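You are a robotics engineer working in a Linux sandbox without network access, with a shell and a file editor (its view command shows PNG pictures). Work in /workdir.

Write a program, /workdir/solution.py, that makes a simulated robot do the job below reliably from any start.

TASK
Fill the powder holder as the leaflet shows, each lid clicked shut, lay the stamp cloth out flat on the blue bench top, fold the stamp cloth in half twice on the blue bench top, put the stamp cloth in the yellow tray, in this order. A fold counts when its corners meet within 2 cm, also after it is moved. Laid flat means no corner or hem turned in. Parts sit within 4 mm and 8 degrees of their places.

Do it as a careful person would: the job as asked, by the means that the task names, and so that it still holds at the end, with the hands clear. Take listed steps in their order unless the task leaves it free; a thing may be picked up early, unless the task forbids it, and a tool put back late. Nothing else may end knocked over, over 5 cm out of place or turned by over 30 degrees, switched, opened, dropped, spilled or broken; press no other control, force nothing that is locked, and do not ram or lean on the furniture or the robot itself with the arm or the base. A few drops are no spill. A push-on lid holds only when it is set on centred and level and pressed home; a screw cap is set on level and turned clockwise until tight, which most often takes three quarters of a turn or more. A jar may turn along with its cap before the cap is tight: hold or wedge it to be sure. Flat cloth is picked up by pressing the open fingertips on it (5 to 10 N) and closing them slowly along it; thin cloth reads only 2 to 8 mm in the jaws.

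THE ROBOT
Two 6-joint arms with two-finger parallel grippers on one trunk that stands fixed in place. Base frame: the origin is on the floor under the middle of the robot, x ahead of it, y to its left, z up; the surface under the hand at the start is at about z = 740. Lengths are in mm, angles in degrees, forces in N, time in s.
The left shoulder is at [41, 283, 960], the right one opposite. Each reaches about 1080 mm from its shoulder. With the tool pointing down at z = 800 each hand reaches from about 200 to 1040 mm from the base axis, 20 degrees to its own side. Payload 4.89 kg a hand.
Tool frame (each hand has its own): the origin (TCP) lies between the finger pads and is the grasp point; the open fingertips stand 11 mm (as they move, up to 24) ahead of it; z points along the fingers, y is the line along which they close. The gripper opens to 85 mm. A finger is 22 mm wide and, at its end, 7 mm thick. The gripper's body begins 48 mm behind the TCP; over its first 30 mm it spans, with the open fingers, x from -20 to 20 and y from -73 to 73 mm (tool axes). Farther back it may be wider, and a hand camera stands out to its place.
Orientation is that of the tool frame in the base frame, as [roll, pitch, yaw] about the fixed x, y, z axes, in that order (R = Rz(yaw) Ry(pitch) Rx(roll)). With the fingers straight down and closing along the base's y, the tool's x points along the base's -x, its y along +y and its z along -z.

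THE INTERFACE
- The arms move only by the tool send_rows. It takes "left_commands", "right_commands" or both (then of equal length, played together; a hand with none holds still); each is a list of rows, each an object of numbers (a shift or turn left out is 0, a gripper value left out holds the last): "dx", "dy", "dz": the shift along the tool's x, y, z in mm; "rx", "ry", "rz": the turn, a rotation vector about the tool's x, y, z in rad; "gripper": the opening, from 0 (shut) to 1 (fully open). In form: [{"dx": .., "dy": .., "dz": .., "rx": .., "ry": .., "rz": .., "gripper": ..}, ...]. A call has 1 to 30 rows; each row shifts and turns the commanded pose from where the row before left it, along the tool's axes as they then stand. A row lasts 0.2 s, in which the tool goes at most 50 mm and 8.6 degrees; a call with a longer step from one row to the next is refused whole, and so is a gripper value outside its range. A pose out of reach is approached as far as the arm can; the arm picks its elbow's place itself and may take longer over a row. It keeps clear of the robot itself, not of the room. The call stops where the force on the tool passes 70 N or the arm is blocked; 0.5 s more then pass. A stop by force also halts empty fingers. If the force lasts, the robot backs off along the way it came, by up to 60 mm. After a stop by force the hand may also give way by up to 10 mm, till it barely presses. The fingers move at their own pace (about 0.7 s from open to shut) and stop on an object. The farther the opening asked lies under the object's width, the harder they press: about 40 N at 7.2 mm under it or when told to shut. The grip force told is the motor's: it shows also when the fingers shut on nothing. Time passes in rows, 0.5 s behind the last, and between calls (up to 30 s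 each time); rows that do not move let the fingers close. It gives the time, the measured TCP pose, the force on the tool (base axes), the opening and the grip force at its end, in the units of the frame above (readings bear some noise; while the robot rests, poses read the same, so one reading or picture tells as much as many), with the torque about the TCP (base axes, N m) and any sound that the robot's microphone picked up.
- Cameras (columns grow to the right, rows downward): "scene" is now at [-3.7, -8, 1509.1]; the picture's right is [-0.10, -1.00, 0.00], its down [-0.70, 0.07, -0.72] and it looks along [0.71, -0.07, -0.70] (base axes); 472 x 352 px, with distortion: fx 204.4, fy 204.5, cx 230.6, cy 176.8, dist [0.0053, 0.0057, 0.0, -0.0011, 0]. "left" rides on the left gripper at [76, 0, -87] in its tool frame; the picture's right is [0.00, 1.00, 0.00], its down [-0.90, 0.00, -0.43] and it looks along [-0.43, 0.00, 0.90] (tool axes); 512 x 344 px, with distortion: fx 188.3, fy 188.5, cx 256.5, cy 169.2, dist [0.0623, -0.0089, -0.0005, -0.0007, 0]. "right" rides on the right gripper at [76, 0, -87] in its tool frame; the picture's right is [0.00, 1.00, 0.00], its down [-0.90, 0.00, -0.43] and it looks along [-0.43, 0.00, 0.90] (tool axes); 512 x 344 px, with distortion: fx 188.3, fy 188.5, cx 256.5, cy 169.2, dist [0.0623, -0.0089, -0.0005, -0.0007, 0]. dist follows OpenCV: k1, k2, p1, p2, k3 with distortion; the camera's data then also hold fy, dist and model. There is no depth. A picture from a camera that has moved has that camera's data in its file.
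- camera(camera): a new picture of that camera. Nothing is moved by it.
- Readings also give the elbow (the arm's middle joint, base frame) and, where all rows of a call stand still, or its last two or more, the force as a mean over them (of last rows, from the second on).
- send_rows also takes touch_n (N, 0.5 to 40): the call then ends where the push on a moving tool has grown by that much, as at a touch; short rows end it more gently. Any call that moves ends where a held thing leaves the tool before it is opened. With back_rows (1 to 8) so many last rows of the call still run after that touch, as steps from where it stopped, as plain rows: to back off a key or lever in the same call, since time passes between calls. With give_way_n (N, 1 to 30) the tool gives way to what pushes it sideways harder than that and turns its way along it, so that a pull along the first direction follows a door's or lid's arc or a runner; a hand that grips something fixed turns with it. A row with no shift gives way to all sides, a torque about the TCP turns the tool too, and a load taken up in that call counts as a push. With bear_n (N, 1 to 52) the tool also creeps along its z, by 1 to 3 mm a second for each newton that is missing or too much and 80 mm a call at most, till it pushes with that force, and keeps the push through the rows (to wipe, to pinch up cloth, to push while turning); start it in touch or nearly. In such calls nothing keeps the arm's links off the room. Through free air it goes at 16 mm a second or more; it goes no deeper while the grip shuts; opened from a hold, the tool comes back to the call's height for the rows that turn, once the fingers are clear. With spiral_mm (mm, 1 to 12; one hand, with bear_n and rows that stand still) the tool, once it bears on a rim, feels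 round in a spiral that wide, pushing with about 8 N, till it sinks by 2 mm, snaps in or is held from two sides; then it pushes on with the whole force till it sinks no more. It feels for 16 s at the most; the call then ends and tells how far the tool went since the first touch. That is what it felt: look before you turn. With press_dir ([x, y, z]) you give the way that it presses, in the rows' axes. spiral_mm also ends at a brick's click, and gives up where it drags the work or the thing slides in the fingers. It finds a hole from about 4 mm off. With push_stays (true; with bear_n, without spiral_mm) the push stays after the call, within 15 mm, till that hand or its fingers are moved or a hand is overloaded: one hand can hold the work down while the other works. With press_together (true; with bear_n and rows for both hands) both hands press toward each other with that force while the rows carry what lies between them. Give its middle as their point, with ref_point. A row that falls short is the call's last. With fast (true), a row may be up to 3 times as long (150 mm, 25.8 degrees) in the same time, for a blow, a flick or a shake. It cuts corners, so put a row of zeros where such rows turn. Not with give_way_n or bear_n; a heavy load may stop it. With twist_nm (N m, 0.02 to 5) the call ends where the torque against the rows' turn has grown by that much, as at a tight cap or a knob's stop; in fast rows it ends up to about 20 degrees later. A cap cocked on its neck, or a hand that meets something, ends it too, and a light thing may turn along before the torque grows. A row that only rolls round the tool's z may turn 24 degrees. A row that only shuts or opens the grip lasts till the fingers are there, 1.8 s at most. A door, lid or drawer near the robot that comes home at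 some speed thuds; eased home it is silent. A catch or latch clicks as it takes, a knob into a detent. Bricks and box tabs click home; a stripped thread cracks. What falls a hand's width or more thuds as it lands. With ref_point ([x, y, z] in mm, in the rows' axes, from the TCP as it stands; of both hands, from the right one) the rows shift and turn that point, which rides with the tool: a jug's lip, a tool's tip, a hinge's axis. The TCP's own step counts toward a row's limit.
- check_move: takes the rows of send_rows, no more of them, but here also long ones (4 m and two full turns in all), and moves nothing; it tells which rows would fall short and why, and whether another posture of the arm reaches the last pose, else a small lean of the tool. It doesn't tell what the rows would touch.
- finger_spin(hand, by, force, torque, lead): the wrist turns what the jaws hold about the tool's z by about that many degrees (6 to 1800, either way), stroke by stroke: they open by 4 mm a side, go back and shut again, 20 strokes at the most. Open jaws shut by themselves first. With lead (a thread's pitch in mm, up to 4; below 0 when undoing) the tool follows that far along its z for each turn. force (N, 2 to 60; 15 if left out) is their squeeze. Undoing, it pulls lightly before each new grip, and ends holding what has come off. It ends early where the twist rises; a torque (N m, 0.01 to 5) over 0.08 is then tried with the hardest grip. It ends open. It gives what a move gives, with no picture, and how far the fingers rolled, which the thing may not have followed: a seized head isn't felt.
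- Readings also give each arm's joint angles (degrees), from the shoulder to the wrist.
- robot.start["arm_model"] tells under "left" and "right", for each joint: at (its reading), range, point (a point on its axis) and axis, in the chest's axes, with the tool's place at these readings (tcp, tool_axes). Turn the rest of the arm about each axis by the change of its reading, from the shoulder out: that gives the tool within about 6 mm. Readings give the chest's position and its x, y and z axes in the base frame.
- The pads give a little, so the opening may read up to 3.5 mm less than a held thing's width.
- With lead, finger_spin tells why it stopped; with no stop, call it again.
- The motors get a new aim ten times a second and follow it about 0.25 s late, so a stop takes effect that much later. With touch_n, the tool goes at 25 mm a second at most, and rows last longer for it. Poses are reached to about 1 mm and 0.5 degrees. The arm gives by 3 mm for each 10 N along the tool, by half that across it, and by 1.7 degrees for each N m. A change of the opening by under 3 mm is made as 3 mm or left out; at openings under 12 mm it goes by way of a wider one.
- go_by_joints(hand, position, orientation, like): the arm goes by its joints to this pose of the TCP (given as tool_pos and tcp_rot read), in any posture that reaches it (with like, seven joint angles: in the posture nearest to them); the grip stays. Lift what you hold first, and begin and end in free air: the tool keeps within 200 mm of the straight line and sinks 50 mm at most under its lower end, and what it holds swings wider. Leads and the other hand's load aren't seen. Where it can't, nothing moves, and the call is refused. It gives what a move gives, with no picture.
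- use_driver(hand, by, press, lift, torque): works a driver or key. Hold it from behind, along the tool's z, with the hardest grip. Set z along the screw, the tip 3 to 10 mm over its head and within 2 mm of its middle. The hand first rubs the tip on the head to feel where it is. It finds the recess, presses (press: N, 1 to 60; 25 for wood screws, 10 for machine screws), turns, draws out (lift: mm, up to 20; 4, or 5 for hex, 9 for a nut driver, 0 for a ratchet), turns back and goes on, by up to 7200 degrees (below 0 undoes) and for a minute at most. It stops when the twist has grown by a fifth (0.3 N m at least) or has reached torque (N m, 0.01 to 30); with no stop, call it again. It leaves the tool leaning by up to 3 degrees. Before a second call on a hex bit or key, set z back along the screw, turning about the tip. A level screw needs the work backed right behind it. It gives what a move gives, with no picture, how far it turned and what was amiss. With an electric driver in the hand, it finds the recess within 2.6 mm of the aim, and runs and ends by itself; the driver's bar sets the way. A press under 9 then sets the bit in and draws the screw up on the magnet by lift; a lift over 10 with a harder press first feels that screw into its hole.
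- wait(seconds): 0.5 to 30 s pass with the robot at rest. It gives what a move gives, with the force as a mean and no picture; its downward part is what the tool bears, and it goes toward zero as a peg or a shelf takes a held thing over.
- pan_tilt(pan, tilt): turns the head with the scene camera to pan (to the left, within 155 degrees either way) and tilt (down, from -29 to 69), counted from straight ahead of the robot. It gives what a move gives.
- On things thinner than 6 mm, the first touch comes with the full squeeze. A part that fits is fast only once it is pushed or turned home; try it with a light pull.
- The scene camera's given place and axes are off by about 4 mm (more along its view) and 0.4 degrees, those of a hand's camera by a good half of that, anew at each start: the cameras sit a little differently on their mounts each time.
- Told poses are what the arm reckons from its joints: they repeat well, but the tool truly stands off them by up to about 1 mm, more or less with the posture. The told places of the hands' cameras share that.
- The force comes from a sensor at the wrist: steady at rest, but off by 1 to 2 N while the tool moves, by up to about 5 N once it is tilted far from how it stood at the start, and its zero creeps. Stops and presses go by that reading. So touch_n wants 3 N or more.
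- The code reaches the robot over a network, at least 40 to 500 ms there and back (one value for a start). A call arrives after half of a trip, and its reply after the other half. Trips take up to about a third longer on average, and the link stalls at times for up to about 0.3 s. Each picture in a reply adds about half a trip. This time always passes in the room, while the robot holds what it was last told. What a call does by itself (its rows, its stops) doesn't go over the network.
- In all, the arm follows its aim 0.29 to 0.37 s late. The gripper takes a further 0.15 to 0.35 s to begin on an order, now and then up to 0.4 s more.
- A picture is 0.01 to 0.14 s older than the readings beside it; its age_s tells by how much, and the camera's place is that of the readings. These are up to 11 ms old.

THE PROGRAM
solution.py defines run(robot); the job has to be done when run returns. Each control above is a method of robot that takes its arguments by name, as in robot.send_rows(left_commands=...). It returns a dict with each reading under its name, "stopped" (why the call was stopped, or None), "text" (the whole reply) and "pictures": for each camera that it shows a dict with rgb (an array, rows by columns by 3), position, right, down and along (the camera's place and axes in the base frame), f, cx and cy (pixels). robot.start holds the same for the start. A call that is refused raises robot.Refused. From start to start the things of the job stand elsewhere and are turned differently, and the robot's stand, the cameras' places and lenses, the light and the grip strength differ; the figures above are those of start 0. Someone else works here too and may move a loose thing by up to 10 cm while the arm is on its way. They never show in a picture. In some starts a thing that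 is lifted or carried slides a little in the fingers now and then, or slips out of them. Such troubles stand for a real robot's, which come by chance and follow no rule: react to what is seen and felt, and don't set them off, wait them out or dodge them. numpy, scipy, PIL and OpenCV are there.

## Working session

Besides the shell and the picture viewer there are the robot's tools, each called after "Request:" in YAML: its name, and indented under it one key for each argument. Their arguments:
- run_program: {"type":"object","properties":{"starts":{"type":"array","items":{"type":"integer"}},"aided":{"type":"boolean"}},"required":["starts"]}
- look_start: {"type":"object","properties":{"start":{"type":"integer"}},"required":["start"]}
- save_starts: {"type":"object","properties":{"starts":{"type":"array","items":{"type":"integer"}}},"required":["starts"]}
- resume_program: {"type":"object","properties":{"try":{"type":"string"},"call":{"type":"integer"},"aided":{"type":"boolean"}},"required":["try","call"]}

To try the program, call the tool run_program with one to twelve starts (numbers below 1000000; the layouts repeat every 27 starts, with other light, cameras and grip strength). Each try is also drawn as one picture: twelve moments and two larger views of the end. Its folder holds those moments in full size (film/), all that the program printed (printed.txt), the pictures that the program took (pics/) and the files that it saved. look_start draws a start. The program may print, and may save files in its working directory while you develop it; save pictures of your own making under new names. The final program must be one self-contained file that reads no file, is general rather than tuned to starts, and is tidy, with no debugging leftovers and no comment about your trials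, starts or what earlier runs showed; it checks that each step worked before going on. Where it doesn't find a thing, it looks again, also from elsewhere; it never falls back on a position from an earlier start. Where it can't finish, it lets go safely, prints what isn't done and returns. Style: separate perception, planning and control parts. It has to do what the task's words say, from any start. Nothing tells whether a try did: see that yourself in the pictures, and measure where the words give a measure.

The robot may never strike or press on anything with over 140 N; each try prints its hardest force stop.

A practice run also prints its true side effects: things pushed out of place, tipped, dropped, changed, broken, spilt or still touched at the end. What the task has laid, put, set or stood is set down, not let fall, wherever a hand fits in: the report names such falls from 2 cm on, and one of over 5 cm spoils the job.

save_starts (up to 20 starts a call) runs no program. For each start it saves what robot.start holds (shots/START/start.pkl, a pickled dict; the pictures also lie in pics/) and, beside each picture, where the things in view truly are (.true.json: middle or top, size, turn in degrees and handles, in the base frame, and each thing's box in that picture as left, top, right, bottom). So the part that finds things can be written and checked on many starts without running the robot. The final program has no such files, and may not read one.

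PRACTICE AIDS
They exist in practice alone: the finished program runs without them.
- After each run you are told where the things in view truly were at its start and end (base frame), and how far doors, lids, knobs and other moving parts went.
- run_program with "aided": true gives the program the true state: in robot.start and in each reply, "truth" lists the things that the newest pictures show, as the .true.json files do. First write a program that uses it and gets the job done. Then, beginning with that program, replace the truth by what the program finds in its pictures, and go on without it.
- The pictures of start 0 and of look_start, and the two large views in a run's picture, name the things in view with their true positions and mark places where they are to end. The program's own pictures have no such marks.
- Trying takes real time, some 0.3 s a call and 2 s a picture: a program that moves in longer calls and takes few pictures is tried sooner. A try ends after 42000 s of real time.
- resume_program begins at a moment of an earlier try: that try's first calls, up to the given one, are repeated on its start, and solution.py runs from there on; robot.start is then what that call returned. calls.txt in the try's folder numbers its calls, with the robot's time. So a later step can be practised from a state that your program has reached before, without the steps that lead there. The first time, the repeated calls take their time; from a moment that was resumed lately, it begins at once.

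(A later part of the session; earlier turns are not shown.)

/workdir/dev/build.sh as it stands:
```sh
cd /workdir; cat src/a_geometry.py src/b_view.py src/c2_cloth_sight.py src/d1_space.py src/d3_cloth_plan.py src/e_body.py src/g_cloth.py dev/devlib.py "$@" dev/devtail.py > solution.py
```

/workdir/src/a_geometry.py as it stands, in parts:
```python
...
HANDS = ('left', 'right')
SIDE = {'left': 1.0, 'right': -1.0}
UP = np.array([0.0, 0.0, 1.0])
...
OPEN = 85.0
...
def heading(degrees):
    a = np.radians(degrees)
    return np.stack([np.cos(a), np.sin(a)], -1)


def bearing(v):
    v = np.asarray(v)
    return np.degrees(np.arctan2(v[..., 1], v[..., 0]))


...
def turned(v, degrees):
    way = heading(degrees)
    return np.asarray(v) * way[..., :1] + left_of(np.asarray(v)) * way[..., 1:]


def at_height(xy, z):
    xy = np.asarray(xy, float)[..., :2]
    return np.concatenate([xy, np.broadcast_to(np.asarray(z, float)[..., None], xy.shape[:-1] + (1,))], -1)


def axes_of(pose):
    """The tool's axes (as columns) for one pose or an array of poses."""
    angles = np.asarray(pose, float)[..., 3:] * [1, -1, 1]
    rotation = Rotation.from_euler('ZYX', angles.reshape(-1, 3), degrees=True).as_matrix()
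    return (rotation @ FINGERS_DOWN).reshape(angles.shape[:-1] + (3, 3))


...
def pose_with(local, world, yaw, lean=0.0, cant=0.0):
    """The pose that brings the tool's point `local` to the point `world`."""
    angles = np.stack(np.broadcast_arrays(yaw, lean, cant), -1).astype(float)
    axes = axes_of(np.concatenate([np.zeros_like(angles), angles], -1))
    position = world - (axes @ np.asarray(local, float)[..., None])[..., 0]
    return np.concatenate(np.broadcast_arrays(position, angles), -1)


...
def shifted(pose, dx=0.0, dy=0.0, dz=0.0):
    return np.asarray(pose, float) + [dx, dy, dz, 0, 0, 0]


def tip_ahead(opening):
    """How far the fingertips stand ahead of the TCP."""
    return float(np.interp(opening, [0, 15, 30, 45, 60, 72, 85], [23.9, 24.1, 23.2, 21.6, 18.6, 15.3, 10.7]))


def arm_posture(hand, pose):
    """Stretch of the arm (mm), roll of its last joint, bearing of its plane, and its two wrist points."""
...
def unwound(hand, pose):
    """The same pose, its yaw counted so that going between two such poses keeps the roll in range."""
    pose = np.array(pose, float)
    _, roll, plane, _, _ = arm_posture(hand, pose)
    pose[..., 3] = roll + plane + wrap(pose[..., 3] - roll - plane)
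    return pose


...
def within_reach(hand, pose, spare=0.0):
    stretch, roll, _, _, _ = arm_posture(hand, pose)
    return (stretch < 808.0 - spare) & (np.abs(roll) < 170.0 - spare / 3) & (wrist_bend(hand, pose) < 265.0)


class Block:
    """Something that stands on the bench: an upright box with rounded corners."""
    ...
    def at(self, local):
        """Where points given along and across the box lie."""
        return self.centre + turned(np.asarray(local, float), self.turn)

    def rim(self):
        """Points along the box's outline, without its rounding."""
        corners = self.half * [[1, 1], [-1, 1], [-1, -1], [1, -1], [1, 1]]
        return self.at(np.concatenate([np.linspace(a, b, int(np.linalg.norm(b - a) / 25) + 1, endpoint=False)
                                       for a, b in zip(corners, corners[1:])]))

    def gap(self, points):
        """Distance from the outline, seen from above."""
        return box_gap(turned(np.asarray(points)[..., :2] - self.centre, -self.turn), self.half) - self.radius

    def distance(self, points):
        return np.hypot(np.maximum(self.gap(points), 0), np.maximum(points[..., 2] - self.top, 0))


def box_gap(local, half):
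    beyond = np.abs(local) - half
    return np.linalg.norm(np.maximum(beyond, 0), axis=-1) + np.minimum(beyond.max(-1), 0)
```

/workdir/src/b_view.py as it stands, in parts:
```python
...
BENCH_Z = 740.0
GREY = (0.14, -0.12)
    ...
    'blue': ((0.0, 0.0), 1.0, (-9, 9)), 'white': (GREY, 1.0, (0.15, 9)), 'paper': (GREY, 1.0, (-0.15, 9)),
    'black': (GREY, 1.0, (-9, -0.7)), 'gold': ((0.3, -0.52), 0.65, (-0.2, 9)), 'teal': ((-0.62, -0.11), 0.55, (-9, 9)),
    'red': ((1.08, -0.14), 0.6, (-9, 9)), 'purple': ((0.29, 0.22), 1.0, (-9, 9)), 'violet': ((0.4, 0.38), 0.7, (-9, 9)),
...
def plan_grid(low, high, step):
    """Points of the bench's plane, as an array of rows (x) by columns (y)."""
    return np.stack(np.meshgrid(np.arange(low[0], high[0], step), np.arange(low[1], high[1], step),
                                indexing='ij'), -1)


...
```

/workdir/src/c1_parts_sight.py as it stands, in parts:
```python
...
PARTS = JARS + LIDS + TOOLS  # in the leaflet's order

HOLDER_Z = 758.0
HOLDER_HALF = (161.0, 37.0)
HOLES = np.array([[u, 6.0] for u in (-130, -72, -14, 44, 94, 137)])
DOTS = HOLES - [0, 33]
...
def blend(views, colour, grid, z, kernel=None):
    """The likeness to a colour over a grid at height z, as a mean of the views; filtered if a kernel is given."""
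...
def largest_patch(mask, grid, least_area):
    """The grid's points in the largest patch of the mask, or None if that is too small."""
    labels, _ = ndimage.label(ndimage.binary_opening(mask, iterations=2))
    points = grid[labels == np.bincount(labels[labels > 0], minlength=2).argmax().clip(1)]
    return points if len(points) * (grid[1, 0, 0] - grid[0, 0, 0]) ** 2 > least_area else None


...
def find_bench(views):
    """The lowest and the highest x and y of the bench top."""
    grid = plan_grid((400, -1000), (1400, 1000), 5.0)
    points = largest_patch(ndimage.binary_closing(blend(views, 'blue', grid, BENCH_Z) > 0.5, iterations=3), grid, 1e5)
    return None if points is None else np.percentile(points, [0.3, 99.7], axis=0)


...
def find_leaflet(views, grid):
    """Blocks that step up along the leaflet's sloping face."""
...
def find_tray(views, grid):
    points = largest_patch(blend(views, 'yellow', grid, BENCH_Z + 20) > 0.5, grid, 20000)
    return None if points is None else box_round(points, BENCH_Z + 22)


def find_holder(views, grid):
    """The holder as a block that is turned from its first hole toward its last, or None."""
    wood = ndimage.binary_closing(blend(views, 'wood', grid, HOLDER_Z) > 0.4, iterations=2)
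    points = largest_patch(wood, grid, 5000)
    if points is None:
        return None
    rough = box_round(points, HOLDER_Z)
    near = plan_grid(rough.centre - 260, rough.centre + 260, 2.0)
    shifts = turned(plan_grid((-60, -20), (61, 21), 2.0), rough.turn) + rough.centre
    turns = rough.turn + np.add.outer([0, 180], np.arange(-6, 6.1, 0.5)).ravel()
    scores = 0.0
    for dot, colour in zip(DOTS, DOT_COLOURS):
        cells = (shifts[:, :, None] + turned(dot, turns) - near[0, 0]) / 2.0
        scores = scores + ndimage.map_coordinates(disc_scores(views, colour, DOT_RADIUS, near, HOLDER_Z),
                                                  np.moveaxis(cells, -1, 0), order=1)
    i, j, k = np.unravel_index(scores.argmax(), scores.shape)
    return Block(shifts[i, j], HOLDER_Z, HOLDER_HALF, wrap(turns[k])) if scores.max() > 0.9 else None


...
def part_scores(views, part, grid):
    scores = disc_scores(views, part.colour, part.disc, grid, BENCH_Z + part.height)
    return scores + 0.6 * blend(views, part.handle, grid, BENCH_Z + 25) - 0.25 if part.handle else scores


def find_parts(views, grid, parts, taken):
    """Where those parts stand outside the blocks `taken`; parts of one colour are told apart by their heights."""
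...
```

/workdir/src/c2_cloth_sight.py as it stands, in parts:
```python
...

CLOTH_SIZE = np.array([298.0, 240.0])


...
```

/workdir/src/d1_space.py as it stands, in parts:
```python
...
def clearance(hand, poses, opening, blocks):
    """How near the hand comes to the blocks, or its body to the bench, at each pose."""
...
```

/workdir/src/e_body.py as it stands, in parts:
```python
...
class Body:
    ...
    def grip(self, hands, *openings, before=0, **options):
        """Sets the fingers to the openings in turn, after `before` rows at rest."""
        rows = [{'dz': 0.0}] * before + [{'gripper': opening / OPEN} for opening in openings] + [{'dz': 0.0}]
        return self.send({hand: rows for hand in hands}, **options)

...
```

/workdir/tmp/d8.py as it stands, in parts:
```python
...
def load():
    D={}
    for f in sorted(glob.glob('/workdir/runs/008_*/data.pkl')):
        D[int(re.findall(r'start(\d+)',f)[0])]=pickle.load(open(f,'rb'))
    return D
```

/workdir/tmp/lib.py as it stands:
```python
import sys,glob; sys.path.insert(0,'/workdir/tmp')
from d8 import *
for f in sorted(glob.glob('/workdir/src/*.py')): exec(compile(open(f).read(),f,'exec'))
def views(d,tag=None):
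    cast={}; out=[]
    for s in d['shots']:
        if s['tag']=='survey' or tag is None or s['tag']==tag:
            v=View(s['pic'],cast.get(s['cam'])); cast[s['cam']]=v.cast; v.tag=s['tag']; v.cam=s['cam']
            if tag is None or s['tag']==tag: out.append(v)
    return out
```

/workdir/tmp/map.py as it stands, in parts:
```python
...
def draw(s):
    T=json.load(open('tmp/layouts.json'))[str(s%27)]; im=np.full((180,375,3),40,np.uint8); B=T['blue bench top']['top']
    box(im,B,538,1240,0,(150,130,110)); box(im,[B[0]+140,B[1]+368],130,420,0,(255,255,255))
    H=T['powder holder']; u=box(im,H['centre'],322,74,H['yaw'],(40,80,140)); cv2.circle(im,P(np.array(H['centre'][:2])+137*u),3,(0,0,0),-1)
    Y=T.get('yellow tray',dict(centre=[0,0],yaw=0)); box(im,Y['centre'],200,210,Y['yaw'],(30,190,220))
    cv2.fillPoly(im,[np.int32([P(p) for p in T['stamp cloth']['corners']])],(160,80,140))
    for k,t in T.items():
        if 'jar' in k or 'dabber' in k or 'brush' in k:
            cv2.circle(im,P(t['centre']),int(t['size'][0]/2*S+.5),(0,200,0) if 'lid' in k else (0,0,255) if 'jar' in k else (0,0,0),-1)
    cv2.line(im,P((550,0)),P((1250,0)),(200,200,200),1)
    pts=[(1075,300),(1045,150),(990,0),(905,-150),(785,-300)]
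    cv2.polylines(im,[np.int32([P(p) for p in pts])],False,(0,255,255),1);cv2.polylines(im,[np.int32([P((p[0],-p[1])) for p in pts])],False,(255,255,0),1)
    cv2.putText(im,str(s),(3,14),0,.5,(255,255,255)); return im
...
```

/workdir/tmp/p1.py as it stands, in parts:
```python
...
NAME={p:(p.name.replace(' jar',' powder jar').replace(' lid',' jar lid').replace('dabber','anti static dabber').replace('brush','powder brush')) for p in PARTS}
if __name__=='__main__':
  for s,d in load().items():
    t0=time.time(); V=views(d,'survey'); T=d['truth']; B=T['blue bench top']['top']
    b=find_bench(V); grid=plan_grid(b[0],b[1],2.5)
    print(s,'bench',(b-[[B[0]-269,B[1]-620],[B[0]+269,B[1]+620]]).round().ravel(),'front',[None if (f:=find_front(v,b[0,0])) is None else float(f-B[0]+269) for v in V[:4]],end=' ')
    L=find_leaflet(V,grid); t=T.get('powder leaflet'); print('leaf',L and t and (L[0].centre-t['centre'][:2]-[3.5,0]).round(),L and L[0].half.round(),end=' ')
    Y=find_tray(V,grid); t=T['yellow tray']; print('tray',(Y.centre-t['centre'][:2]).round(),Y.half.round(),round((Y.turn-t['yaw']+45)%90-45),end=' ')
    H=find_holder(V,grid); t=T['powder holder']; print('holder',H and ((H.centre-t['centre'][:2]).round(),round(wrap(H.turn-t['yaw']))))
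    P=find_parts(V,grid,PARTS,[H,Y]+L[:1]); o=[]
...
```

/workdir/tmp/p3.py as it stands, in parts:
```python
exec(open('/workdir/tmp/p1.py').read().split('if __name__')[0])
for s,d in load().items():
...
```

```bash
cd /workdir; python3 - <<'E'
s=open('src/a_geometry.py').read()
a=s.index('    def rim(self)'); b=s.index('    def distance(self')
s=s[:a]+'''    def gap(self, points):
        """Distance from the outline, seen from above."""
        beyond = np.abs(turned(np.asarray(points)[..., :2] - self.centre, -self.turn)) - self.half
        return np.linalg.norm(np.maximum(beyond, 0), axis=-1) + np.minimum(beyond.max(-1), 0) - self.radius

'''+s[b:s.index('def box_gap')]+'''class Heap(Block):
    """A block with the convex outline of some points."""

    def __init__(self, points, top):
        super().__init__(points.mean(0), top)
        hull = cv2.approxPolyDP(cv2.convexHull(np.float32(points)), 3.0, True)[:, 0]
        outward = heading(bearing(np.roll(hull, -1, 0) - hull) - 90)
        self.outward = outward * np.sign(outward[0] @ (hull[0] - self.centre))
        self.limits = (self.outward * hull).sum(1)

    def gap(self, points):
        return (np.asarray(points)[..., :2] @ self.outward.T - self.limits).max(-1)
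'''
open('src/a_geometry.py','w').write(s)
s=open('src/c1_parts_sight.py').read()
s=s.replace("blend(views, part.handle, grid, BENCH_Z + 25) - 0.25","blend(views, part.handle, grid, BENCH_Z + 12) - 0.2")
s=s.replace("def find_holder(views, grid):",'''def find_heap(views, grid):
    points = largest_patch(blend(views, 'purple', grid, BENCH_Z + 6) > 0.35, grid, 4000)
    return None if points is None else Heap(points, BENCH_Z + 30)


def find_holder(views, grid):''')
open('src/c1_parts_sight.py','w').write(s)
s=open('src/b_view.py').read()
s=s.replace("'black': (GREY, 1.0, (-9, -0.7))","'black': ((0.08, -0.05), 1.0, (-9, -0.6))")
open('src/b_view.py','w').write(s)
E
cat > src/c3_world.py <<'E'


# ======================================================================================
# Perception: all that is known of the bench.
# ======================================================================================

class World:
    """Where things stand: `loose` holds the parts on the bench, `placed` those in the holder."""

    def __init__(self):
        self.bench = self.grid = self.front = self.holder = self.tray = self.heap = None
        self.leaflet, self.loose, self.placed = [], {}, []

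    def update(self, views):
        """Takes in a survey of the bench; gives the names of the things that it does not show."""
        if self.bench is None:
            self.bench = find_bench(views)
            if self.bench is None:
                return ['bench']
            self.grid = plan_grid(self.bench[0] + 10, self.bench[1] - 10, 2.5)
            self.front = self.bench[0, 0] + EDGE_ROUNDING
        self.leaflet = find_leaflet(views, self.grid) or self.leaflet
        self.tray = find_tray(views, self.grid) or self.tray
        self.heap = find_heap(views, self.grid)
        holder = find_holder(views, self.grid)
        self.holder = holder or self.holder
        wanted = [part for part in PARTS if part not in self.placed]
        self.loose = find_parts(views, self.grid, wanted, [b for b in (holder, self.tray, *self.leaflet[:1]) if b])
        things = {'holder': holder, 'tray': self.tray, 'cloth': self.heap}
        return [name for name in things if things[name] is None] + [p.name for p in wanted if p not in self.loose]

    def seat(self, part):
        """The middle of the part's foot when it is in its place."""
        return at_height(self.holder.at(HOLES[part.hole]), part.seat)

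    def surroundings(self, without=None):
        """All that stands on the bench but the holder."""
        parts = [Block(place, BENCH_Z + part.height, radius=part.width / 2 + 1)
                 for part, place in self.loose.items() if part != without]
        return parts + self.leaflet + [block for block in (self.tray, self.heap) if block]

    def contents(self, without=None):
        """The parts in the holder, but for those that share a hole with the part `without`."""
        return [Block(self.seat(part), part.seat + part.height + 1, radius=max(part.width / 2, part.disc + 1))
                for part in self.placed if without is None or part.hole != without.hole]

    def blocks(self, without=None):
        return self.surroundings(without) + self.contents(without) + [self.holder] * bool(self.holder)

    def room(self, blocks):
        """A function that gives, for points, their distance from these blocks and from the bench's edges."""
        edges = np.minimum(self.grid - self.bench[0], self.bench[1] - self.grid).min(-1) - 10
        gaps = np.min([edges] + [block.gap(self.grid) for block in blocks], 0)

        def room_at(points):
            cells = np.rint((points - self.grid[0, 0]) / 2.5).astype(int).clip(0, np.array(gaps.shape) - 1)
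            return gaps[cells[..., 0], cells[..., 1]] - 50 * (np.abs(self.grid[0, 0] + cells * 2.5 - points) > 3).any(-1)

        return room_at
E
cat > src/d2_parts_plan.py <<'E'


# ======================================================================================
# Planning: the holder and the parts. A hand reaches farther the more it leans.
# ======================================================================================

LEANS = np.array([0, -10, -20, -28, -35])
LEAN_COSTS = np.array([0.0, 0.02, 0.08, 0.2, 0.5, 30.0])  # the last stands for out of reach
RELAY_COST = 1.5
CAMERA = np.array([76.0, 0.0, -87.0])
SIGHT_Z = 850.0
YAWS = np.arange(0, 360, 7.5)

Carry = collections.namedtuple('Carry', 'cost hand pick place')
Slide = collections.namedtuple('Slide', 'hand opening width poses goal')


def grip_pose(point, width, yaw, lean):
    """The pose that grips the upright line through `point`, with the fingertips down to its height."""
    lean = np.asarray(lean, float)
    aside = 11.0 * lean / 40
    rise = (11.0 - np.abs(aside)) * np.sin(np.radians(np.abs(lean)))
    local = np.stack(np.broadcast_arrays(aside, 0.0, tip_ahead(width)), -1)
    return pose_with(local, point + UP * rise[..., None], yaw, lean)


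def sight_pose(pose, target, z, widest=35.0):
    """The pose, turned like the given one and at height z, whose camera looks down on the target past the fingers."""
    pose = np.asarray(pose, float)
    axes, way = axes_of(pose), heading(np.clip(-pose[..., 4:5], 6, widest))
    ray = axes[..., 2] * way[..., 0] - axes[..., 0] * way[..., 1]
    on_ray = target - axes @ CAMERA
    return np.concatenate([on_ray + ray * (z - on_ray[..., 2:]) / ray[..., 2:], pose[..., 3:]], -1)


def lean_needed(hand, points):
    """The number of the least lean with which the hand can work at each point."""
    yaws = bearing(points - [60.0, 420.0 * SIDE[hand]])[..., None] + 180 - 22 * SIDE[hand]
    poses = grip_pose(at_height(points, 775.0)[..., None, :], 42, yaws, LEANS)
    return np.argmax(np.concatenate([within_reach(hand, poses, 8), np.ones_like(yaws, bool)], -1), -1)


def grip_options(hand, part, foot, lean, gape, blocks):
    """The poses in which the hand can hold a part that stands at `foot`, with their costs."""
    poses = unwound(hand, grip_pose(foot + UP * part.hold, part.width, YAWS, lean))
    stretch, roll = arm_posture(hand, poses)[:2]
    good = within_reach(hand, poses, 4) & within_reach(hand, sight_pose(poses, foot + UP * part.height, SIGHT_Z), 1)
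    good &= within_reach(hand, shifted(poses, dz=60), 1)
    if not good.any():
        return poses[good], stretch[good]
    room = clearance(hand, poses, part.width + gape, blocks)
    costs = 0.04 * np.maximum(10 - room, 0) + 0.004 * np.maximum(stretch - 780, 0) + 0.0004 * np.abs(roll)
    return poses[good & (room > 1)], costs[good & (room > 1)]


def plan_carry(part, start, end, blocks, hands=HANDS):
    """The best way for one of the hands to take a part from one foothold to another; None if there is none."""
    plans = []
    for hand, (lean, lean_cost) in itertools.product(hands, zip(LEANS, LEAN_COSTS)):
        picks, pick_costs = grip_options(hand, part, start, lean, 12, blocks)
        places, place_costs = grip_options(hand, part, end, lean, 5, blocks)
        if len(picks) and len(places):
            turns = np.abs(arm_posture(hand, picks)[1][:, None] - arm_posture(hand, places)[1])
            costs = lean_cost + pick_costs[:, None] + place_costs + 0.002 * turns + 0.1 * (hand == 'right')
            i, j = np.unravel_index(costs.argmin(), costs.shape)
            plans.append(Carry(costs[i, j], hand, picks[i], places[j]))
    return min(plans, key=lambda plan: plan.cost, default=None)


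def plan_relay(world, part):
    """A carry to a free spot from which the part can go on to its place, and that spot; or None."""
    blocks = world.blocks(part)
    start, seat = at_height(world.loose[part], BENCH_Z), world.seat(part)
    spots = plan_grid(world.bench[0] + 45, world.bench[1], 20.0).reshape(-1, 2)
    room = world.room(blocks)(spots) - part.width / 2
    spots, room = spots[room > 14], room[room > 14]
    leans = {hand: LEAN_COSTS[lean_needed(hand, spots)] for hand in HANDS}
    costs = sum(np.min([np.maximum(leans[h], LEAN_COSTS[lean_needed(h, end[:2])]) for h in HANDS], 0)
                for end in (start, seat)) - 0.01 * np.minimum(room, 50) + 0.001 * np.linalg.norm(spots - start[:2], axis=1)
    for spot in at_height(spots[np.argsort(costs)[:60:3]], BENCH_Z):
        first = plan_carry(part, spot, seat, blocks) and plan_carry(part, start, spot, blocks)
        if first:
            return first, spot
    return None


def carry_height(part, start, end, blocks):
    """How high a part's foot has to be on its way between two points."""
    way = np.linspace(start[:2], end[:2], 60)
    return max([BENCH_Z] + [b.top for b in blocks if b.top < 850 and b.gap(way).min() < part.width / 2 + 14]) + 9


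def filling_cost(world):
    """A function that tells, for places of the holder, how laborious it is to put the loose parts in there."""
    low = world.bench[0] - 200
    leans = {hand: LEAN_COSTS[lean_needed(hand, plan_grid(low, world.bench[1] + 200, 6.0))] for hand in HANDS}

    def cost_at(points):
        cells = np.rint((points - low) / 6.0).astype(int)
        return np.array([leans[hand][cells[..., 0], cells[..., 1]] + 0.1 * (hand == 'right') for hand in HANDS])

    def cost(centres, turns):
        total = 0.0
        for part, place in world.loose.items():
            pick, put = cost_at(place[None]), cost_at(centres + turned(HOLES[part.hole], turns))
            total = total + np.minimum(np.maximum(pick, put).min(0), RELAY_COST + pick.min(0) + put.min(0))
        return total

    return cost


def parking_cost(world):
    """A function that tells, for places of the holder, how much it is in the way of the cloth."""
    def cost(centres, turns):
        rim = centres[:, None] + turned(HOLDER_RIM[::4], turns[:, None])
        inside = np.minimum(world.front + CLOTH_ROOM[0] - rim[..., 0], CLOTH_ROOM[1] - np.abs(rim[..., 1] - 60))
        return 0.02 * inside.max(1).clip(0)

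    return cost


def holder_grips(world):
    """Ways to hold the holder where it stands: by a wall between two empty holes, or across."""
    holder, used = world.holder, {part.hole for part in world.placed}
    walls = [((HOLES[k] + HOLES[k + 1]) / 2, 749, 90, 34, 14) for k in range(3) if not used & {k, k + 1}]
    across = [((u, 0), 744, 0, OPEN, 74) for u in range(-140, 141, 20)]
    grips = []
    for hand, (local, z, turn, opening, width) in itertools.product(HANDS, walls + across):
        point = at_height(holder.at(local), z)
        flips, leans = (a.ravel() for a in np.meshgrid((0, 180), LEANS))
        poses = unwound(hand, grip_pose(point, width, holder.turn + turn + flips, leans))
        good = within_reach(hand, poses, 3) & within_reach(hand, shifted(poses, dz=75))
        good &= clearance(hand, poses, opening, world.surroundings() + world.contents()) > 3
        grips += [(0.003 * abs(lean) + 0.001 * abs(local[0]) + 0.1 * (turn == 0), hand, opening, width, pose)
                  for pose, lean in zip(poses[good], leans[good])]
    return sorted(grips, key=lambda grip: grip[0])


def plan_slide(world, cost_of, least_gain):
    """The slide of the holder that lowers a cost most; None if none lowers it by the least gain."""
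    holder, others = world.holder, world.surroundings()
    room = world.room(others)
    now = np.append(holder.centre, holder.turn)
    spots = plan_grid(world.bench[0] + 50, world.bench[1] - 50, 12.0).reshape(-1, 2)
    goals = np.array([[*spot, holder.turn + turn] for spot in spots for turn in range(-104, 105, 8)])
    costs = cost_of(goals[:, :2], goals[:, 2]) + np.abs(goals - now) @ [0.0005, 0.0005, 0.002]
    order = np.argsort(costs)
    goals = goals[order[costs[order] < cost_of(now[None, :2], now[None, 2])[0] - least_gain]]

    def gap(places):
        return room(places[:, None, :2] + turned(HOLDER_RIM, places[:, None, 2])).min(1)

    def along(pose, goal, shares):
        places = now + (goal - now) * shares[..., None]
        turns = places[..., 2] - now[2]
        return np.concatenate([at_height(places[..., :2] + turned(pose[:2] - now[:2], turns), pose[2]),
                               pose[3:] + turns[..., None] * [1, 0, 0]], -1)

    least = min(7, gap(now[None])[0] - 3)
    goals = goals[gap(goals) > 10]
    for share in np.linspace(0, 1, 24)[1:-1]:
        goals = goals[gap(now + (goals - now) * share) > least]
    grips = holder_grips(world)
    for chunk in np.array_split(goals, len(goals) // 100 + 1) if grips else ():
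        reach = np.array([within_reach(hand, along(pose, chunk[:, None], np.linspace(0.1, 1, 7)), 3).all(1)
                          for _, hand, _, _, pose in grips])
        for k, g in np.argwhere(reach.T):
            _, hand, opening, width, pose = grips[g]
            poses = along(pose, chunk[k], np.linspace(0, 1, 12))
            if np.ptp(arm_posture(hand, poses)[1]) < 180 and clearance(hand, poses, opening, others).min() > 3:
                return Slide(hand, opening, width, poses, Block(chunk[k], HOLDER_Z, HOLDER_HALF, chunk[k, 2]))
    return None


def look_poses(hand, target, z, blocks):
    """Free poses at height z that look down on the target, the most upright for each of several turns."""
    yaws, leans = np.meshgrid(YAWS, [0, -12, -24, -35], indexing='ij')
    poses = unwound(hand, sight_pose(pose_with(np.zeros(3), target, yaws, leans), target, z))
    good = within_reach(hand, poses, 2) & (clearance(hand, poses, OPEN, blocks) > 12)
    poses = np.array([row[fits.argmax()] for row, fits in zip(poses, good) if fits.any()]).reshape(-1, 6)
    return poses[np.argsort(poses[:, 3])]
E
python3 - <<'E'
s=open('/workdir/src/c1_parts_sight.py').read()
s=s.replace("HOLES = np","HOLDER_RIM = HOLDER_HALF * np.concatenate([np.linspace(a, b, count, endpoint=False) for a, b, count in (\n    ((1, 1), (-1, 1), 28), ((-1, 1), (-1, -1), 8), ((-1, -1), (1, -1), 28), ((1, -1), (1, 1), 8))])\nHOLES = np",1)
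s=s.replace("HOLDER_Z = 758.0","EDGE_ROUNDING = 5.5\nHOLDER_Z = 758.0")
open('/workdir/src/c1_parts_sight.py','w').write(s)
s=open('/workdir/src/c2_cloth_sight.py').read()
s=s.replace("CLOTH_SIZE = np.array([298.0, 240.0])","CLOTH_SIZE = np.array([298.0, 240.0])\nCLOTH_ROOM = (370.0, 320.0)")
open('/workdir/src/c2_cloth_sight.py','w').write(s)
E
cat > tmp/w.py <<'E'
exec(open('/workdir/tmp/p1.py').read().split('if __name__')[0])
LAY=json.load(open('/workdir/tmp/layouts.json'))
def world(l):
    T=LAY[str(l)]; w=World(); B=np.array(T['blue bench top']['top'][:2]); w.bench=B+np.array([[-274,-622],[272,620]]); w.grid=plan_grid(w.bench[0]+10,w.bench[1]-10,2.5); w.front=B[0]-269
    t=T.get('powder leaflet'); c=np.array(t['centre'][:2]) if t else B+[170,370]
    w.leaflet=[Block((c[0]-102+.5*r+100,c[1]+4),740+r+38,(100,218)) for r in range(0,266,38)]
    t=T.get('yellow tray',dict(centre=B+[-60,-380],yaw=0)); w.tray=Block(t['centre'],762,(103,105),t['yaw'])
    t=T['stamp cloth']; q=np.array(t['corners'])[:,:2]; w.heap=Heap(np.vstack([q,np.array(t['centre'][:2])+heading(np.arange(0,360,30))*[95,92]]),770)
    t=T['powder holder']; w.holder=Block(t['centre'],758,HOLDER_HALF,t['yaw']); w.loose={p:np.array(T[NAME[p]]['centre'][:2]) for p in PARTS}
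    return w
def draw(w,l,holders):
    g=plan_grid((560,-800),(1230,700),4.); im=np.full(g.shape[:2]+(3,),40,np.uint8); im[((g>w.bench[0])&(g<w.bench[1])).all(-1)]=(150,130,110)
    for b in w.surroundings(): im[b.gap(g)<0]=(160,80,140) if b is w.heap else (220,220,220)
    for h,c in zip(holders,[(60,60,60),(40,80,140),(0,160,0),(0,0,200),(200,0,0)]): im[abs(h.gap(g)+3)<4]=c; im[np.linalg.norm(g-h.at([137,0]),axis=-1)<12]=c
    im=im[::-1,::-1].copy(); cv2.putText(im,str(l),(3,14),0,.5,(255,255,255)); return im
E
cat > tmp/p4.py <<'E'
exec(open('/workdir/tmp/w.py').read())
ims=[]
for l in ([int(a) for a in sys.argv[1:]] or range(27)):
    w=world(l); w0=world(l); t0=time.time(); H=[w.holder]; o=[]
    def slides(c,g):
        for k in range(3):
            s=plan_slide(w,c,g)
            if not s: break
            w.holder=s.goal; H.append(s.goal); o.append('S%s%d/%d'%(s.hand[0],s.width,s.poses[0,4]))
        o.append('(%.1f)'%c(w.holder.centre[None],np.array([w.holder.turn]))[0])
    slides(filling_cost(w),.4)
    for p in PARTS:
        c=plan_carry(p,at_height(w.loose[p],740),w.seat(p),w.blocks(p))
        if not c:
            r=plan_relay(w,p)
            if r: o.append('R'+r[0].hand[0]); w.loose[p]=r[1][:2]; c=plan_carry(p,r[1],w.seat(p),w.blocks(p))
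        o.append('%s%d'%(c.hand[0],-c.pick[4]) if c else 'XXX'); del w.loose[p]; w.placed.append(p)
    slides(parking_cost(w),.3)
    print(l,*o,'t',round(time.time()-t0),flush=True); ims.append(draw(w0,l,H))
ims+=[ims[0]*0]*(-len(ims)%4)
cv2.imwrite('tmp/a.png',np.vstack([np.hstack(ims[k:k+4]) for k in range(0,len(ims),4)]))
E
timeout 570 python3 tmp/p4.py
```

```text
0 Sl14/-35 (1.0) l10 l10 l20 l28 l0 l10 l20 l28 r10 r28 Sr74/-35 (0.0) t 7
1 Sl14/-28 (1.3) l10 l20 l20 r10 l20 l20 l20 l28 l35 r0 Sr74/-35 (0.0) t 7
2 Sr14/0 (1.0) r0 l28 r10 l20 r0 l28 l28 r10 l20 l10 Sr74/-35 (0.0) t 6
3 Sr14/-20 Sr14/-10 (0.1) l10 l0 l0 l10 l0 l0 l0 l10 l20 l20 Sr74/-10 Sr74/-10 (0.0) t 11
4 Sr74/-10 (4.6) l20 r10 r35 r20 r10 r10 Rl r20 r10 r0 Rl r20 Sr74/-35 (0.0) t 9
5 Sr14/-10 (1.2) r0 r10 l28 l20 r10 r10 l28 l28 r20 l20 Sr74/-28 (0.0) t 7
6 Sr14/-20 Sr14/-20 (30.8) l10 l20 XXX l28 l20 l20 l20 l28 r20 r10 Sl74/-35 Sr74/-35 (0.0) t 13
7 Sr14/-20 Sr14/0 Sr14/0 (1.0) r20 l28 l20 l20 r10 r0 l28 r10 r20 l20 Sr74/-10 (0.0) t 9
8 Sl14/-28 Sr14/-10 (1.3) l20 l20 l20 l28 l20 l20 l20 r10 l28 r0 Sr74/-35 (0.2) t 9
9 Sl14/-28 (1.3) l0 l10 l20 l28 l0 l10 l20 r20 r35 r20 Sr74/-28 (0.3) t 9
10 Sl14/-35 (1.9) l10 l20 r20 r28 l10 l20 l20 r20 r28 r10 Sr74/-35 (0.0) t 8
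11 Sr74/-20 (4.4) r20 Rl r20 l28 l20 Rl r20 r20 r10 l20 l10 l20 Sl74/-35 (1.9) t 12
12 (66.1) r20 r28 r28 r35 r28 Rl r28 Rl r28 r35 XXX XXX (0.0) t 10
13 Sr14/-10 (0.7) r0 l20 l20 l20 l28 r0 l20 l20 l10 l10 Sr74/-35 (0.2) t 7
14 Sr14/-28 (1.4) l35 l28 r10 l20 r0 r0 r0 l20 l20 l10 Sr74/-28 (0.0) t 8
15 (3.7) r20 r20 r20 r28 Rl r28 r28 r28 r28 r28 r28 (0.0) t 5
16 Sl14/-35 Sl14/-10 (0.0) l10 l10 l0 l10 l0 l0 l0 l0 l10 l20 Sl74/-28 Sl74/-35 (0.6) t 13
17 Sr14/-20 (0.8) l28 r10 l20 l20 l28 r10 l20 l20 l20 l20 Sr74/-28 (0.0) t 8
18 Sl14/-28 (0.7) l10 l0 l10 l20 l0 l0 l10 l20 l28 r28 Sr74/-10 Sr74/-35 (0.0) t 11
19 Sr14/-20 (2.6) l20 l20 r10 r20 l20 l28 r10 l28 r20 Rl r20 Sr74/-10 (0.6) t 9
20 Sr14/-10 (1.4) l28 r10 l20 l20 r0 l28 r10 l20 r20 l35 Sr74/-28 Sr74/-35 (0.0) t 9
21 Sl74/-28 (0.4) r20 l20 l20 l10 r10 l20 l20 l10 l0 l0 Sl74/-35 (1.2) t 10
22 Sl14/-28 Sr14/0 (1.9) l20 l20 l20 r0 l20 l20 l28 r20 l28 r28 Sr74/-35 (0.1) t 9
23 Sl74/-28 Sr74/-10 (1.8) l28 l28 r20 l28 l28 r20 r20 r20 r10 Rl r20 Sr74/-28 (0.0) t 9
24 Sr14/0 (0.7) l20 l20 l20 l20 r10 l20 l20 l20 l20 l20 Sr74/-35 Sr74/-35 (0.2) t 7
25 (30.2) l10 l10 l10 l0 l0 l0 l0 l0 l35 l28 Sl74/0 Sl74/-35 (0.9) t 8
26 Sl74/-28 (0.8) l28 r0 l20 l20 r20 r0 l20 l20 l20 l10 Sr74/-28 (0.0) t 7
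```

View /workdir/tmp/a.png

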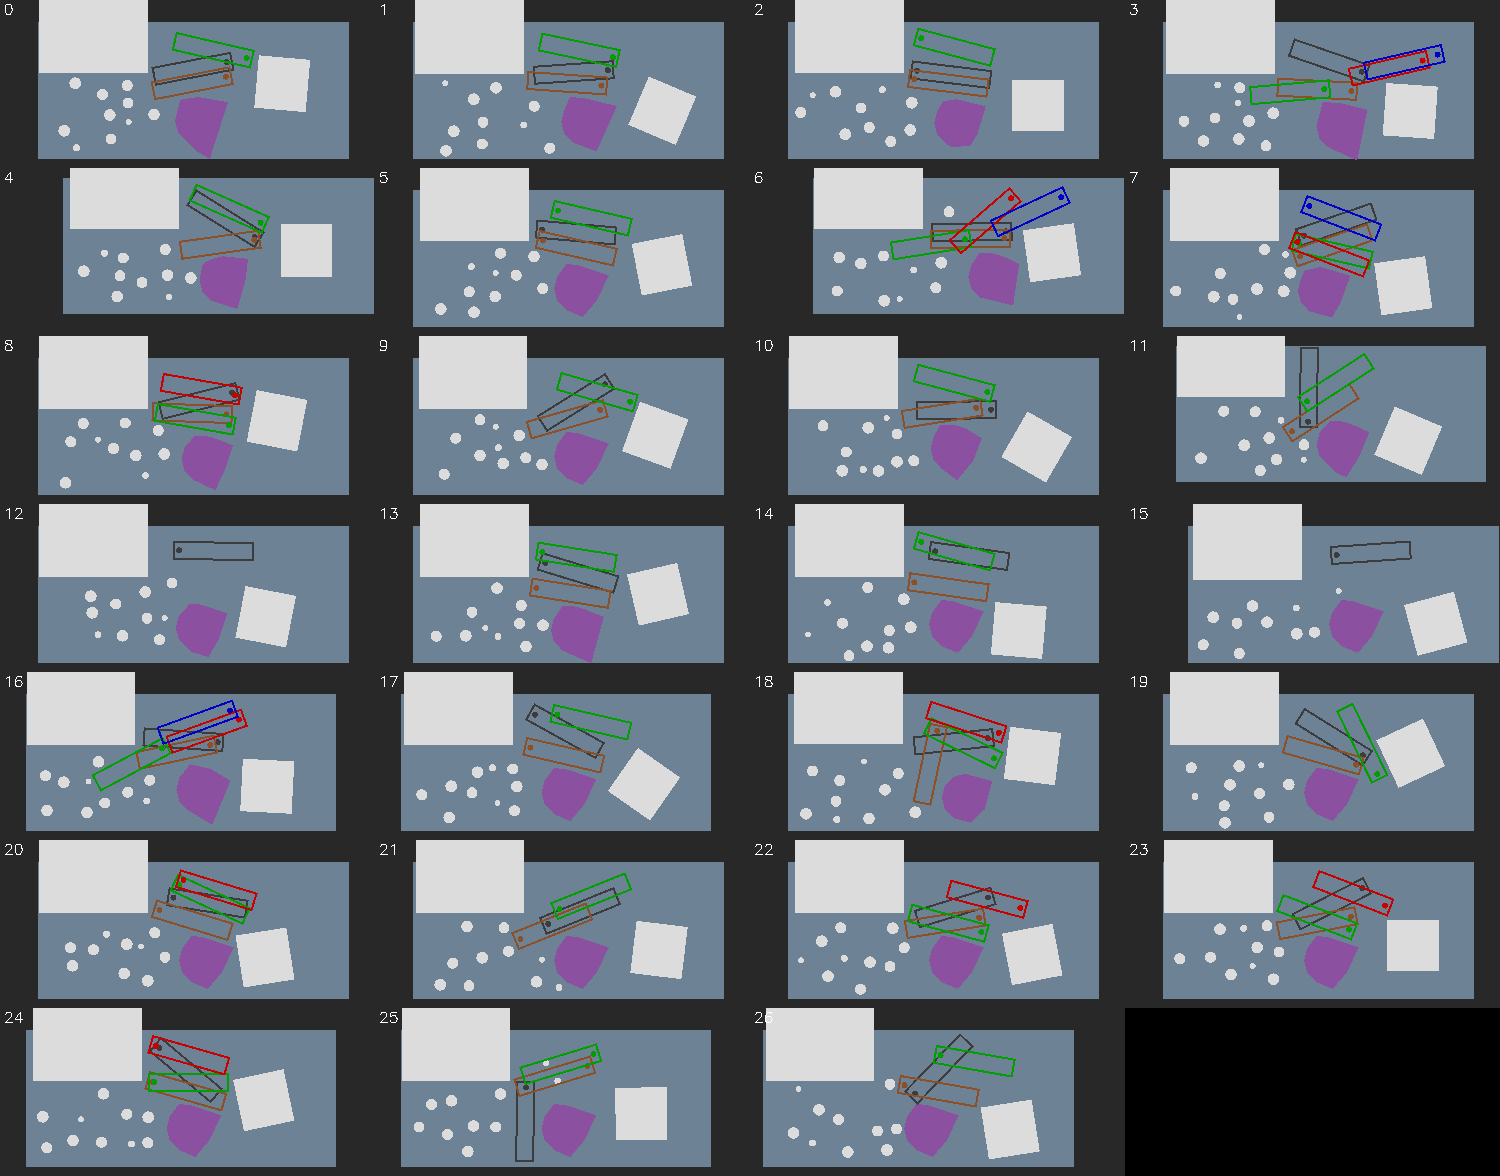

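```bash
cd /workdir; python3 - <<'E'
s=open('src/d2_parts_plan.py').read()
s=s.replace("LEANS = np.array([0, -10, -20, -28, -35])","LEANS = np.array([0, -10, -20, -28, -35, -44, -52])").replace("0.2, 0.5, 30.0]","0.2, 0.5, 2.0, 3.0, 30.0]")
s=s.replace("aside = 11.0 * lean / 40","aside = 11.0 * np.maximum(lean / 40, -0.85)")
s=s.replace("grips += [(0.003 * abs(lean) +","grips += [(0.0001 * lean ** 2 +")
s=s.replace("[0, -12, -24, -35]","[0, -12, -24, -35, -46]")
open('src/d2_parts_plan.py','w').write(s)
E
sed -i 's/slides(filling_cost(w),.4)/slides(filling_cost(w),.7)/' tmp/p4.py; timeout 570 python3 tmp/p4.py 4 6 11 12 15 16 19 21 25
```

```text
4 Sr74/-10 (4.6) l20 r10 r35 r20 r10 r10 l44 r10 r0 Rl r20 Sr74/-35 (0.0) t 11
6 (7.2) r28 r20 r44 r35 r20 r44 r20 Rl r20 r20 r10 (1.7) t 9
11 Sr74/-20 (4.4) r20 r44 l28 l20 r52 r20 r10 l20 l10 l20 Sl74/-52 (1.8) t 14
12 (11.3) r20 r28 r28 r35 r28 Rl r28 Rl r28 r35 r44 XXX (0.0) t 11
15 (3.7) r20 r20 r20 r28 r44 r28 r28 r28 r28 r28 (0.0) t 7
16 Sl14/-28 Sl14/-10 (0.0) l10 l10 l0 l10 l0 l0 l0 l0 l10 l20 Sl74/-44 Sl74/-52 (0.6) t 13
19 Sr14/-20 (2.6) l20 l20 r10 r20 l20 l28 r10 l28 r20 l44 Sr74/-10 (0.6) t 10
21 Sl74/-28 (0.4) r20 l20 l20 l10 r10 l20 l20 l10 l0 l0 Sl74/-35 (1.2) t 9
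25 (2.2) l10 l10 l10 l0 l0 l0 l0 l0 l35 l28 Sl74/0 Sl74/-35 (0.9) t 10
```

```bash
cd /workdir; cat > tmp/p5.py <<'E'
exec(open('/workdir/tmp/w.py').read())
for l in (12,15,6):
    w=world(l); h=w.holder; print(l,h.centre,h.turn,[(g[1][0],g[3],g[4].round().tolist()) for g in holder_grips(w)][:5])
    for k in range(3):
        point=at_height(h.at((HOLES[k]+HOLES[k+1])/2),749)
        for f in(0,180):
            P=unwound('right',grip_pose(point,14,h.turn+90+f,LEANS)); a=arm_posture('right',P); print('  ',k,f,a[0].round(),a[1].round(),arm_posture('right',shifted(P,dz=75))[0].round()[3:],clearance('right',P,34,w.surroundings()).round()[3:])
E
python3 tmp/p5.py
```

```text
12 [1042. -156.] 89.0 []
   0 0 [880. 838. 800. 773. 754. 735. 725.] [177. 177. 177. 177. 177. 178. 178.] [775. 754. 730. 716.] [32. 31. 29. 21.]
   0 180 [ 880.  926.  973. 1011. 1043. 1085. 1120.] [-3. -3. -2. -2. -2. -2. -1.] [1019. 1051. 1092. 1126.] [32. 31. 29. 26.]
   1 0 [893. 851. 813. 787. 769. 749. 740.] [174. 174. 174. 174. 174. 175. 175.] [789. 768. 745. 731.] [32. 31. 29. 13.]
   1 180 [ 893.  938.  984. 1021. 1054. 1096. 1131.] [-6. -6. -5. -5. -4. -4. -3.] [1030. 1061. 1102. 1136.] [32. 31. 29. 26.]
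   2 0 [908. 867. 830. 805. 786. 768. 758.] [171. 170. 170. 171. 171. 172. 173.] [806. 786. 763. 750.] [32. 31. 29. 13.]
   2 180 [ 908.  953.  998. 1035. 1067. 1109. 1143.] [-9. -9. -8. -7. -7. -6. -5.] [1043. 1075. 1115. 1148.] [32. 31. 29. 26.]
15 [1035. -285.] 94.0 []
   0 0 [869. 826. 787. 760. 740. 719. 708.] [-170. -170. -170. -170. -170. -171. -172.] [762. 739. 715. 700.] [32. 31. 29. 26.]
   0 180 [ 869.  915.  963. 1001. 1034. 1076. 1112.] [10.  9.  9.  8.  7.  6.  5.] [1009. 1041. 1083. 1117.] [32. 31. 29. 26.]
   1 0 [869. 825. 786. 759. 740. 719. 709.] [-173. -173. -173. -173. -174. -174. -175.] [761. 739. 715. 700.] [32. 31. 29. 15.]
   1 180 [ 869.  915.  963. 1001. 1034. 1076. 1112.] [7. 6. 6. 5. 5. 4. 3.] [1009. 1041. 1083. 1117.] [32. 31. 29. 26.]
   2 0 [872. 829. 790. 763. 744. 723. 713.] [-177. -177. -177. -177. -177. -177. -178.] [765. 743. 719. 704.] [32. 31. 29. 13.]
   2 180 [ 872.  918.  966. 1004. 1036. 1079. 1114.] [3. 3. 3. 2. 2. 2. 2.] [1012. 1044. 1085. 1120.] [32. 31. 29. 26.]
6 [ 974. -190.] -89.0 [('r', 14, [975.0, -89.0, 775.0, 181.0, -20.0, 0.0]), ('r', 14, [974.0, -89.0, 775.0, 181.0, -28.0, 0.0])]
   0 0 [ 869.  913.  958.  995. 1026. 1067. 1102.] [-11. -10.  -9.  -9.  -8.  -7.  -6.] [1003. 1034. 1074. 1107.] [29. 27. 20. 13.]
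   0 180 [869. 828. 791. 766. 748. 730. 721.] [169. 169. 169. 169. 169. 170. 171.] [768. 748. 726. 713.] [32. 31. 29. 26.]
   1 0 [ 851.  896.  942.  979. 1011. 1053. 1088.] [-8. -7. -6. -6. -5. -5. -4.] [ 988. 1019. 1060. 1093.] [31. 26. 19. 12.]
   1 180 [851. 810. 772. 747. 728. 710. 700.] [172. 172. 172. 172. 173. 173. 174.] [749. 728. 705. 692.] [32. 31. 29. 24.]
   2 0 [ 837.  883.  930.  967.  999. 1041. 1076.] [-4. -4. -3. -3. -3. -2. -2.] [ 976. 1008. 1048. 1082.] [32. 31. 29. 26.]
   2 180 [837. 795. 757. 731. 712. 693. 683.] [176. 176. 176. 176. 176. 176. 177.] [733. 711. 688. 674.] [32. 31. 29. 13.]
```

```bash
cd /workdir; python3 - <<'E'
s=open('src/d2_parts_plan.py').read()
s=s.replace("aside = 11.0 * np.maximum(lean / 40, -0.85)","aside = 11.0 * np.clip(lean / 40, -0.85, 0.85)")
s=s.replace("np.meshgrid((0, 180), LEANS))","np.meshgrid((0, 180), np.append(LEANS, -LEANS[1:5])))")
s=s.replace("0.5, 2.0, 3.0, 30.0]","0.5, 2.4, 3.5, 30.0]")
open('src/d2_parts_plan.py','w').write(s)
E
sed -i 's/        if not c:/        if not c or c.cost>2.3:/' tmp/p4.py; (timeout 570 python3 tmp/p4.py 0 1 2 3 5 7 8 9 10 13 14 17 18 20 > tmp/o1.txt &); timeout 570 python3 tmp/p4.py 22 23 24 26 4 6 11 12 15 16 19 21 25; sleep 15; cat tmp/o1.txt
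```

```text
22 Sr14/20 (1.9) l20 l20 l20 r0 l20 l20 l28 r20 l28 r28 Sr74/-35 (0.1) t 10
23 Sr14/20 (1.8) l28 l28 r20 l28 l28 r20 r20 r20 r10 r35 Sr74/-28 (0.0) t 9
24 Sr14/0 (0.7) l20 l20 l20 l20 r10 l20 l20 l20 l20 l20 Sr74/-44 Sr74/-35 (0.2) t 11
26 Sr14/20 (0.6) l28 l20 l10 l0 r20 l20 l10 l0 l0 l0 Sl74/-35 (0.8) t 9
4 Sr14/28 (4.6) l20 r10 r35 r20 r10 r10 Rl r20 r10 r0 Rl r20 Sr74/-35 (0.0) t 11
6 Sr14/10 Sr14/10 (3.3) l10 l10 Rr r20 l28 l20 l10 l20 l28 r20 r20 Sl74/-52 Sr74/-35 (0.0) t 13
11 Sr74/28 Sr14/10 (1.4) l10 l20 l28 r20 l20 l20 r20 r20 r20 r20 Sl74/-52 (1.7) t 16
12 Sr14/28 (2.4) r0 l28 r20 r20 r10 l28 l28 r20 r28 l35 Sr74/-20 (0.1) t 10
15 Sr14/20 (2.9) r10 r0 r20 r28 Rl r20 r0 r0 r20 r0 r10 Sr74/0 (0.0) t 11
16 Sr14/20 Sl14/-10 (0.0) l10 l10 l0 l10 l0 l0 l0 l0 l10 l20 Sl74/-44 Sl74/-52 (0.6) t 17
19 Sr14/-20 (2.6) l20 l20 r10 r20 l20 l28 r10 l28 r20 Rl r20 Sr74/-10 (0.6) t 11
21 Sr14/10 (0.4) r20 l20 l20 l10 r10 l20 l20 l10 l0 l0 Sl74/-35 (1.2) t 12
25 (2.6) l10 l10 l10 l0 l0 l0 l0 l0 l35 l28 Sl74/20 Sl74/-35 (0.7) t 12
0 Sr14/20 (1.0) l10 l10 l20 l28 l0 l10 l20 l28 r10 r28 Sr74/-44 (0.0) t 10
1 Sr14/10 (1.3) l10 l20 l20 r10 l20 l20 l20 l28 l35 r0 Sr74/-52 (0.0) t 9
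2 Sr14/-10 (1.0) r0 l28 r10 l20 r0 l28 l28 r10 l20 l10 Sr74/-35 (0.0) t 10
3 Sr14/20 (0.6) l0 l0 l0 l10 l0 l0 l0 l10 l20 l35 Sr74/0 Sr74/-44 (0.0) t 13
5 Sr14/-10 (1.2) r0 r10 l28 l20 r10 r10 l28 l28 r20 l20 Sr74/-44 (0.0) t 9
7 Sr14/20 (1.0) r20 l28 l20 l20 r10 r0 l28 r10 r20 l20 Sr74/-44 (0.0) t 9
8 Sr14/20 (1.3) l20 l20 l20 l28 l20 l20 l28 r10 l35 r0 Sr74/-52 (0.0) t 8
9 Sr14/20 (1.3) l0 l10 l20 l28 l0 l10 l20 r20 r35 r20 Sr74/-28 (0.3) t 9
10 Sr14/10 (1.9) l10 l20 r20 r28 l10 l20 l20 r20 r28 r10 Sr74/-35 (0.0) t 10
13 Sr14/-10 (0.7) r0 l20 l20 l20 l28 r0 l20 l20 l10 l10 Sr74/-35 (0.2) t 10
14 Sr14/-20 (1.4) l35 l28 r10 l20 r0 r0 r0 l20 l20 l10 Sr74/-52 (0.0) t 11
17 Sr14/-20 (0.8) l28 r10 l20 l20 l28 r10 l20 l20 l20 l20 Sr74/-44 (0.0) t 10
18 Sr14/10 (0.7) l10 l0 l10 l20 l0 l0 l10 l20 l28 r28 Sl74/20 Sl74/-44 (1.0) t 14
20 Sr14/-10 (1.4) l28 r10 l20 l20 r0 l28 r10 l20 r20 l35 Sr74/-44 Sr74/-20 (0.0) t 10
```

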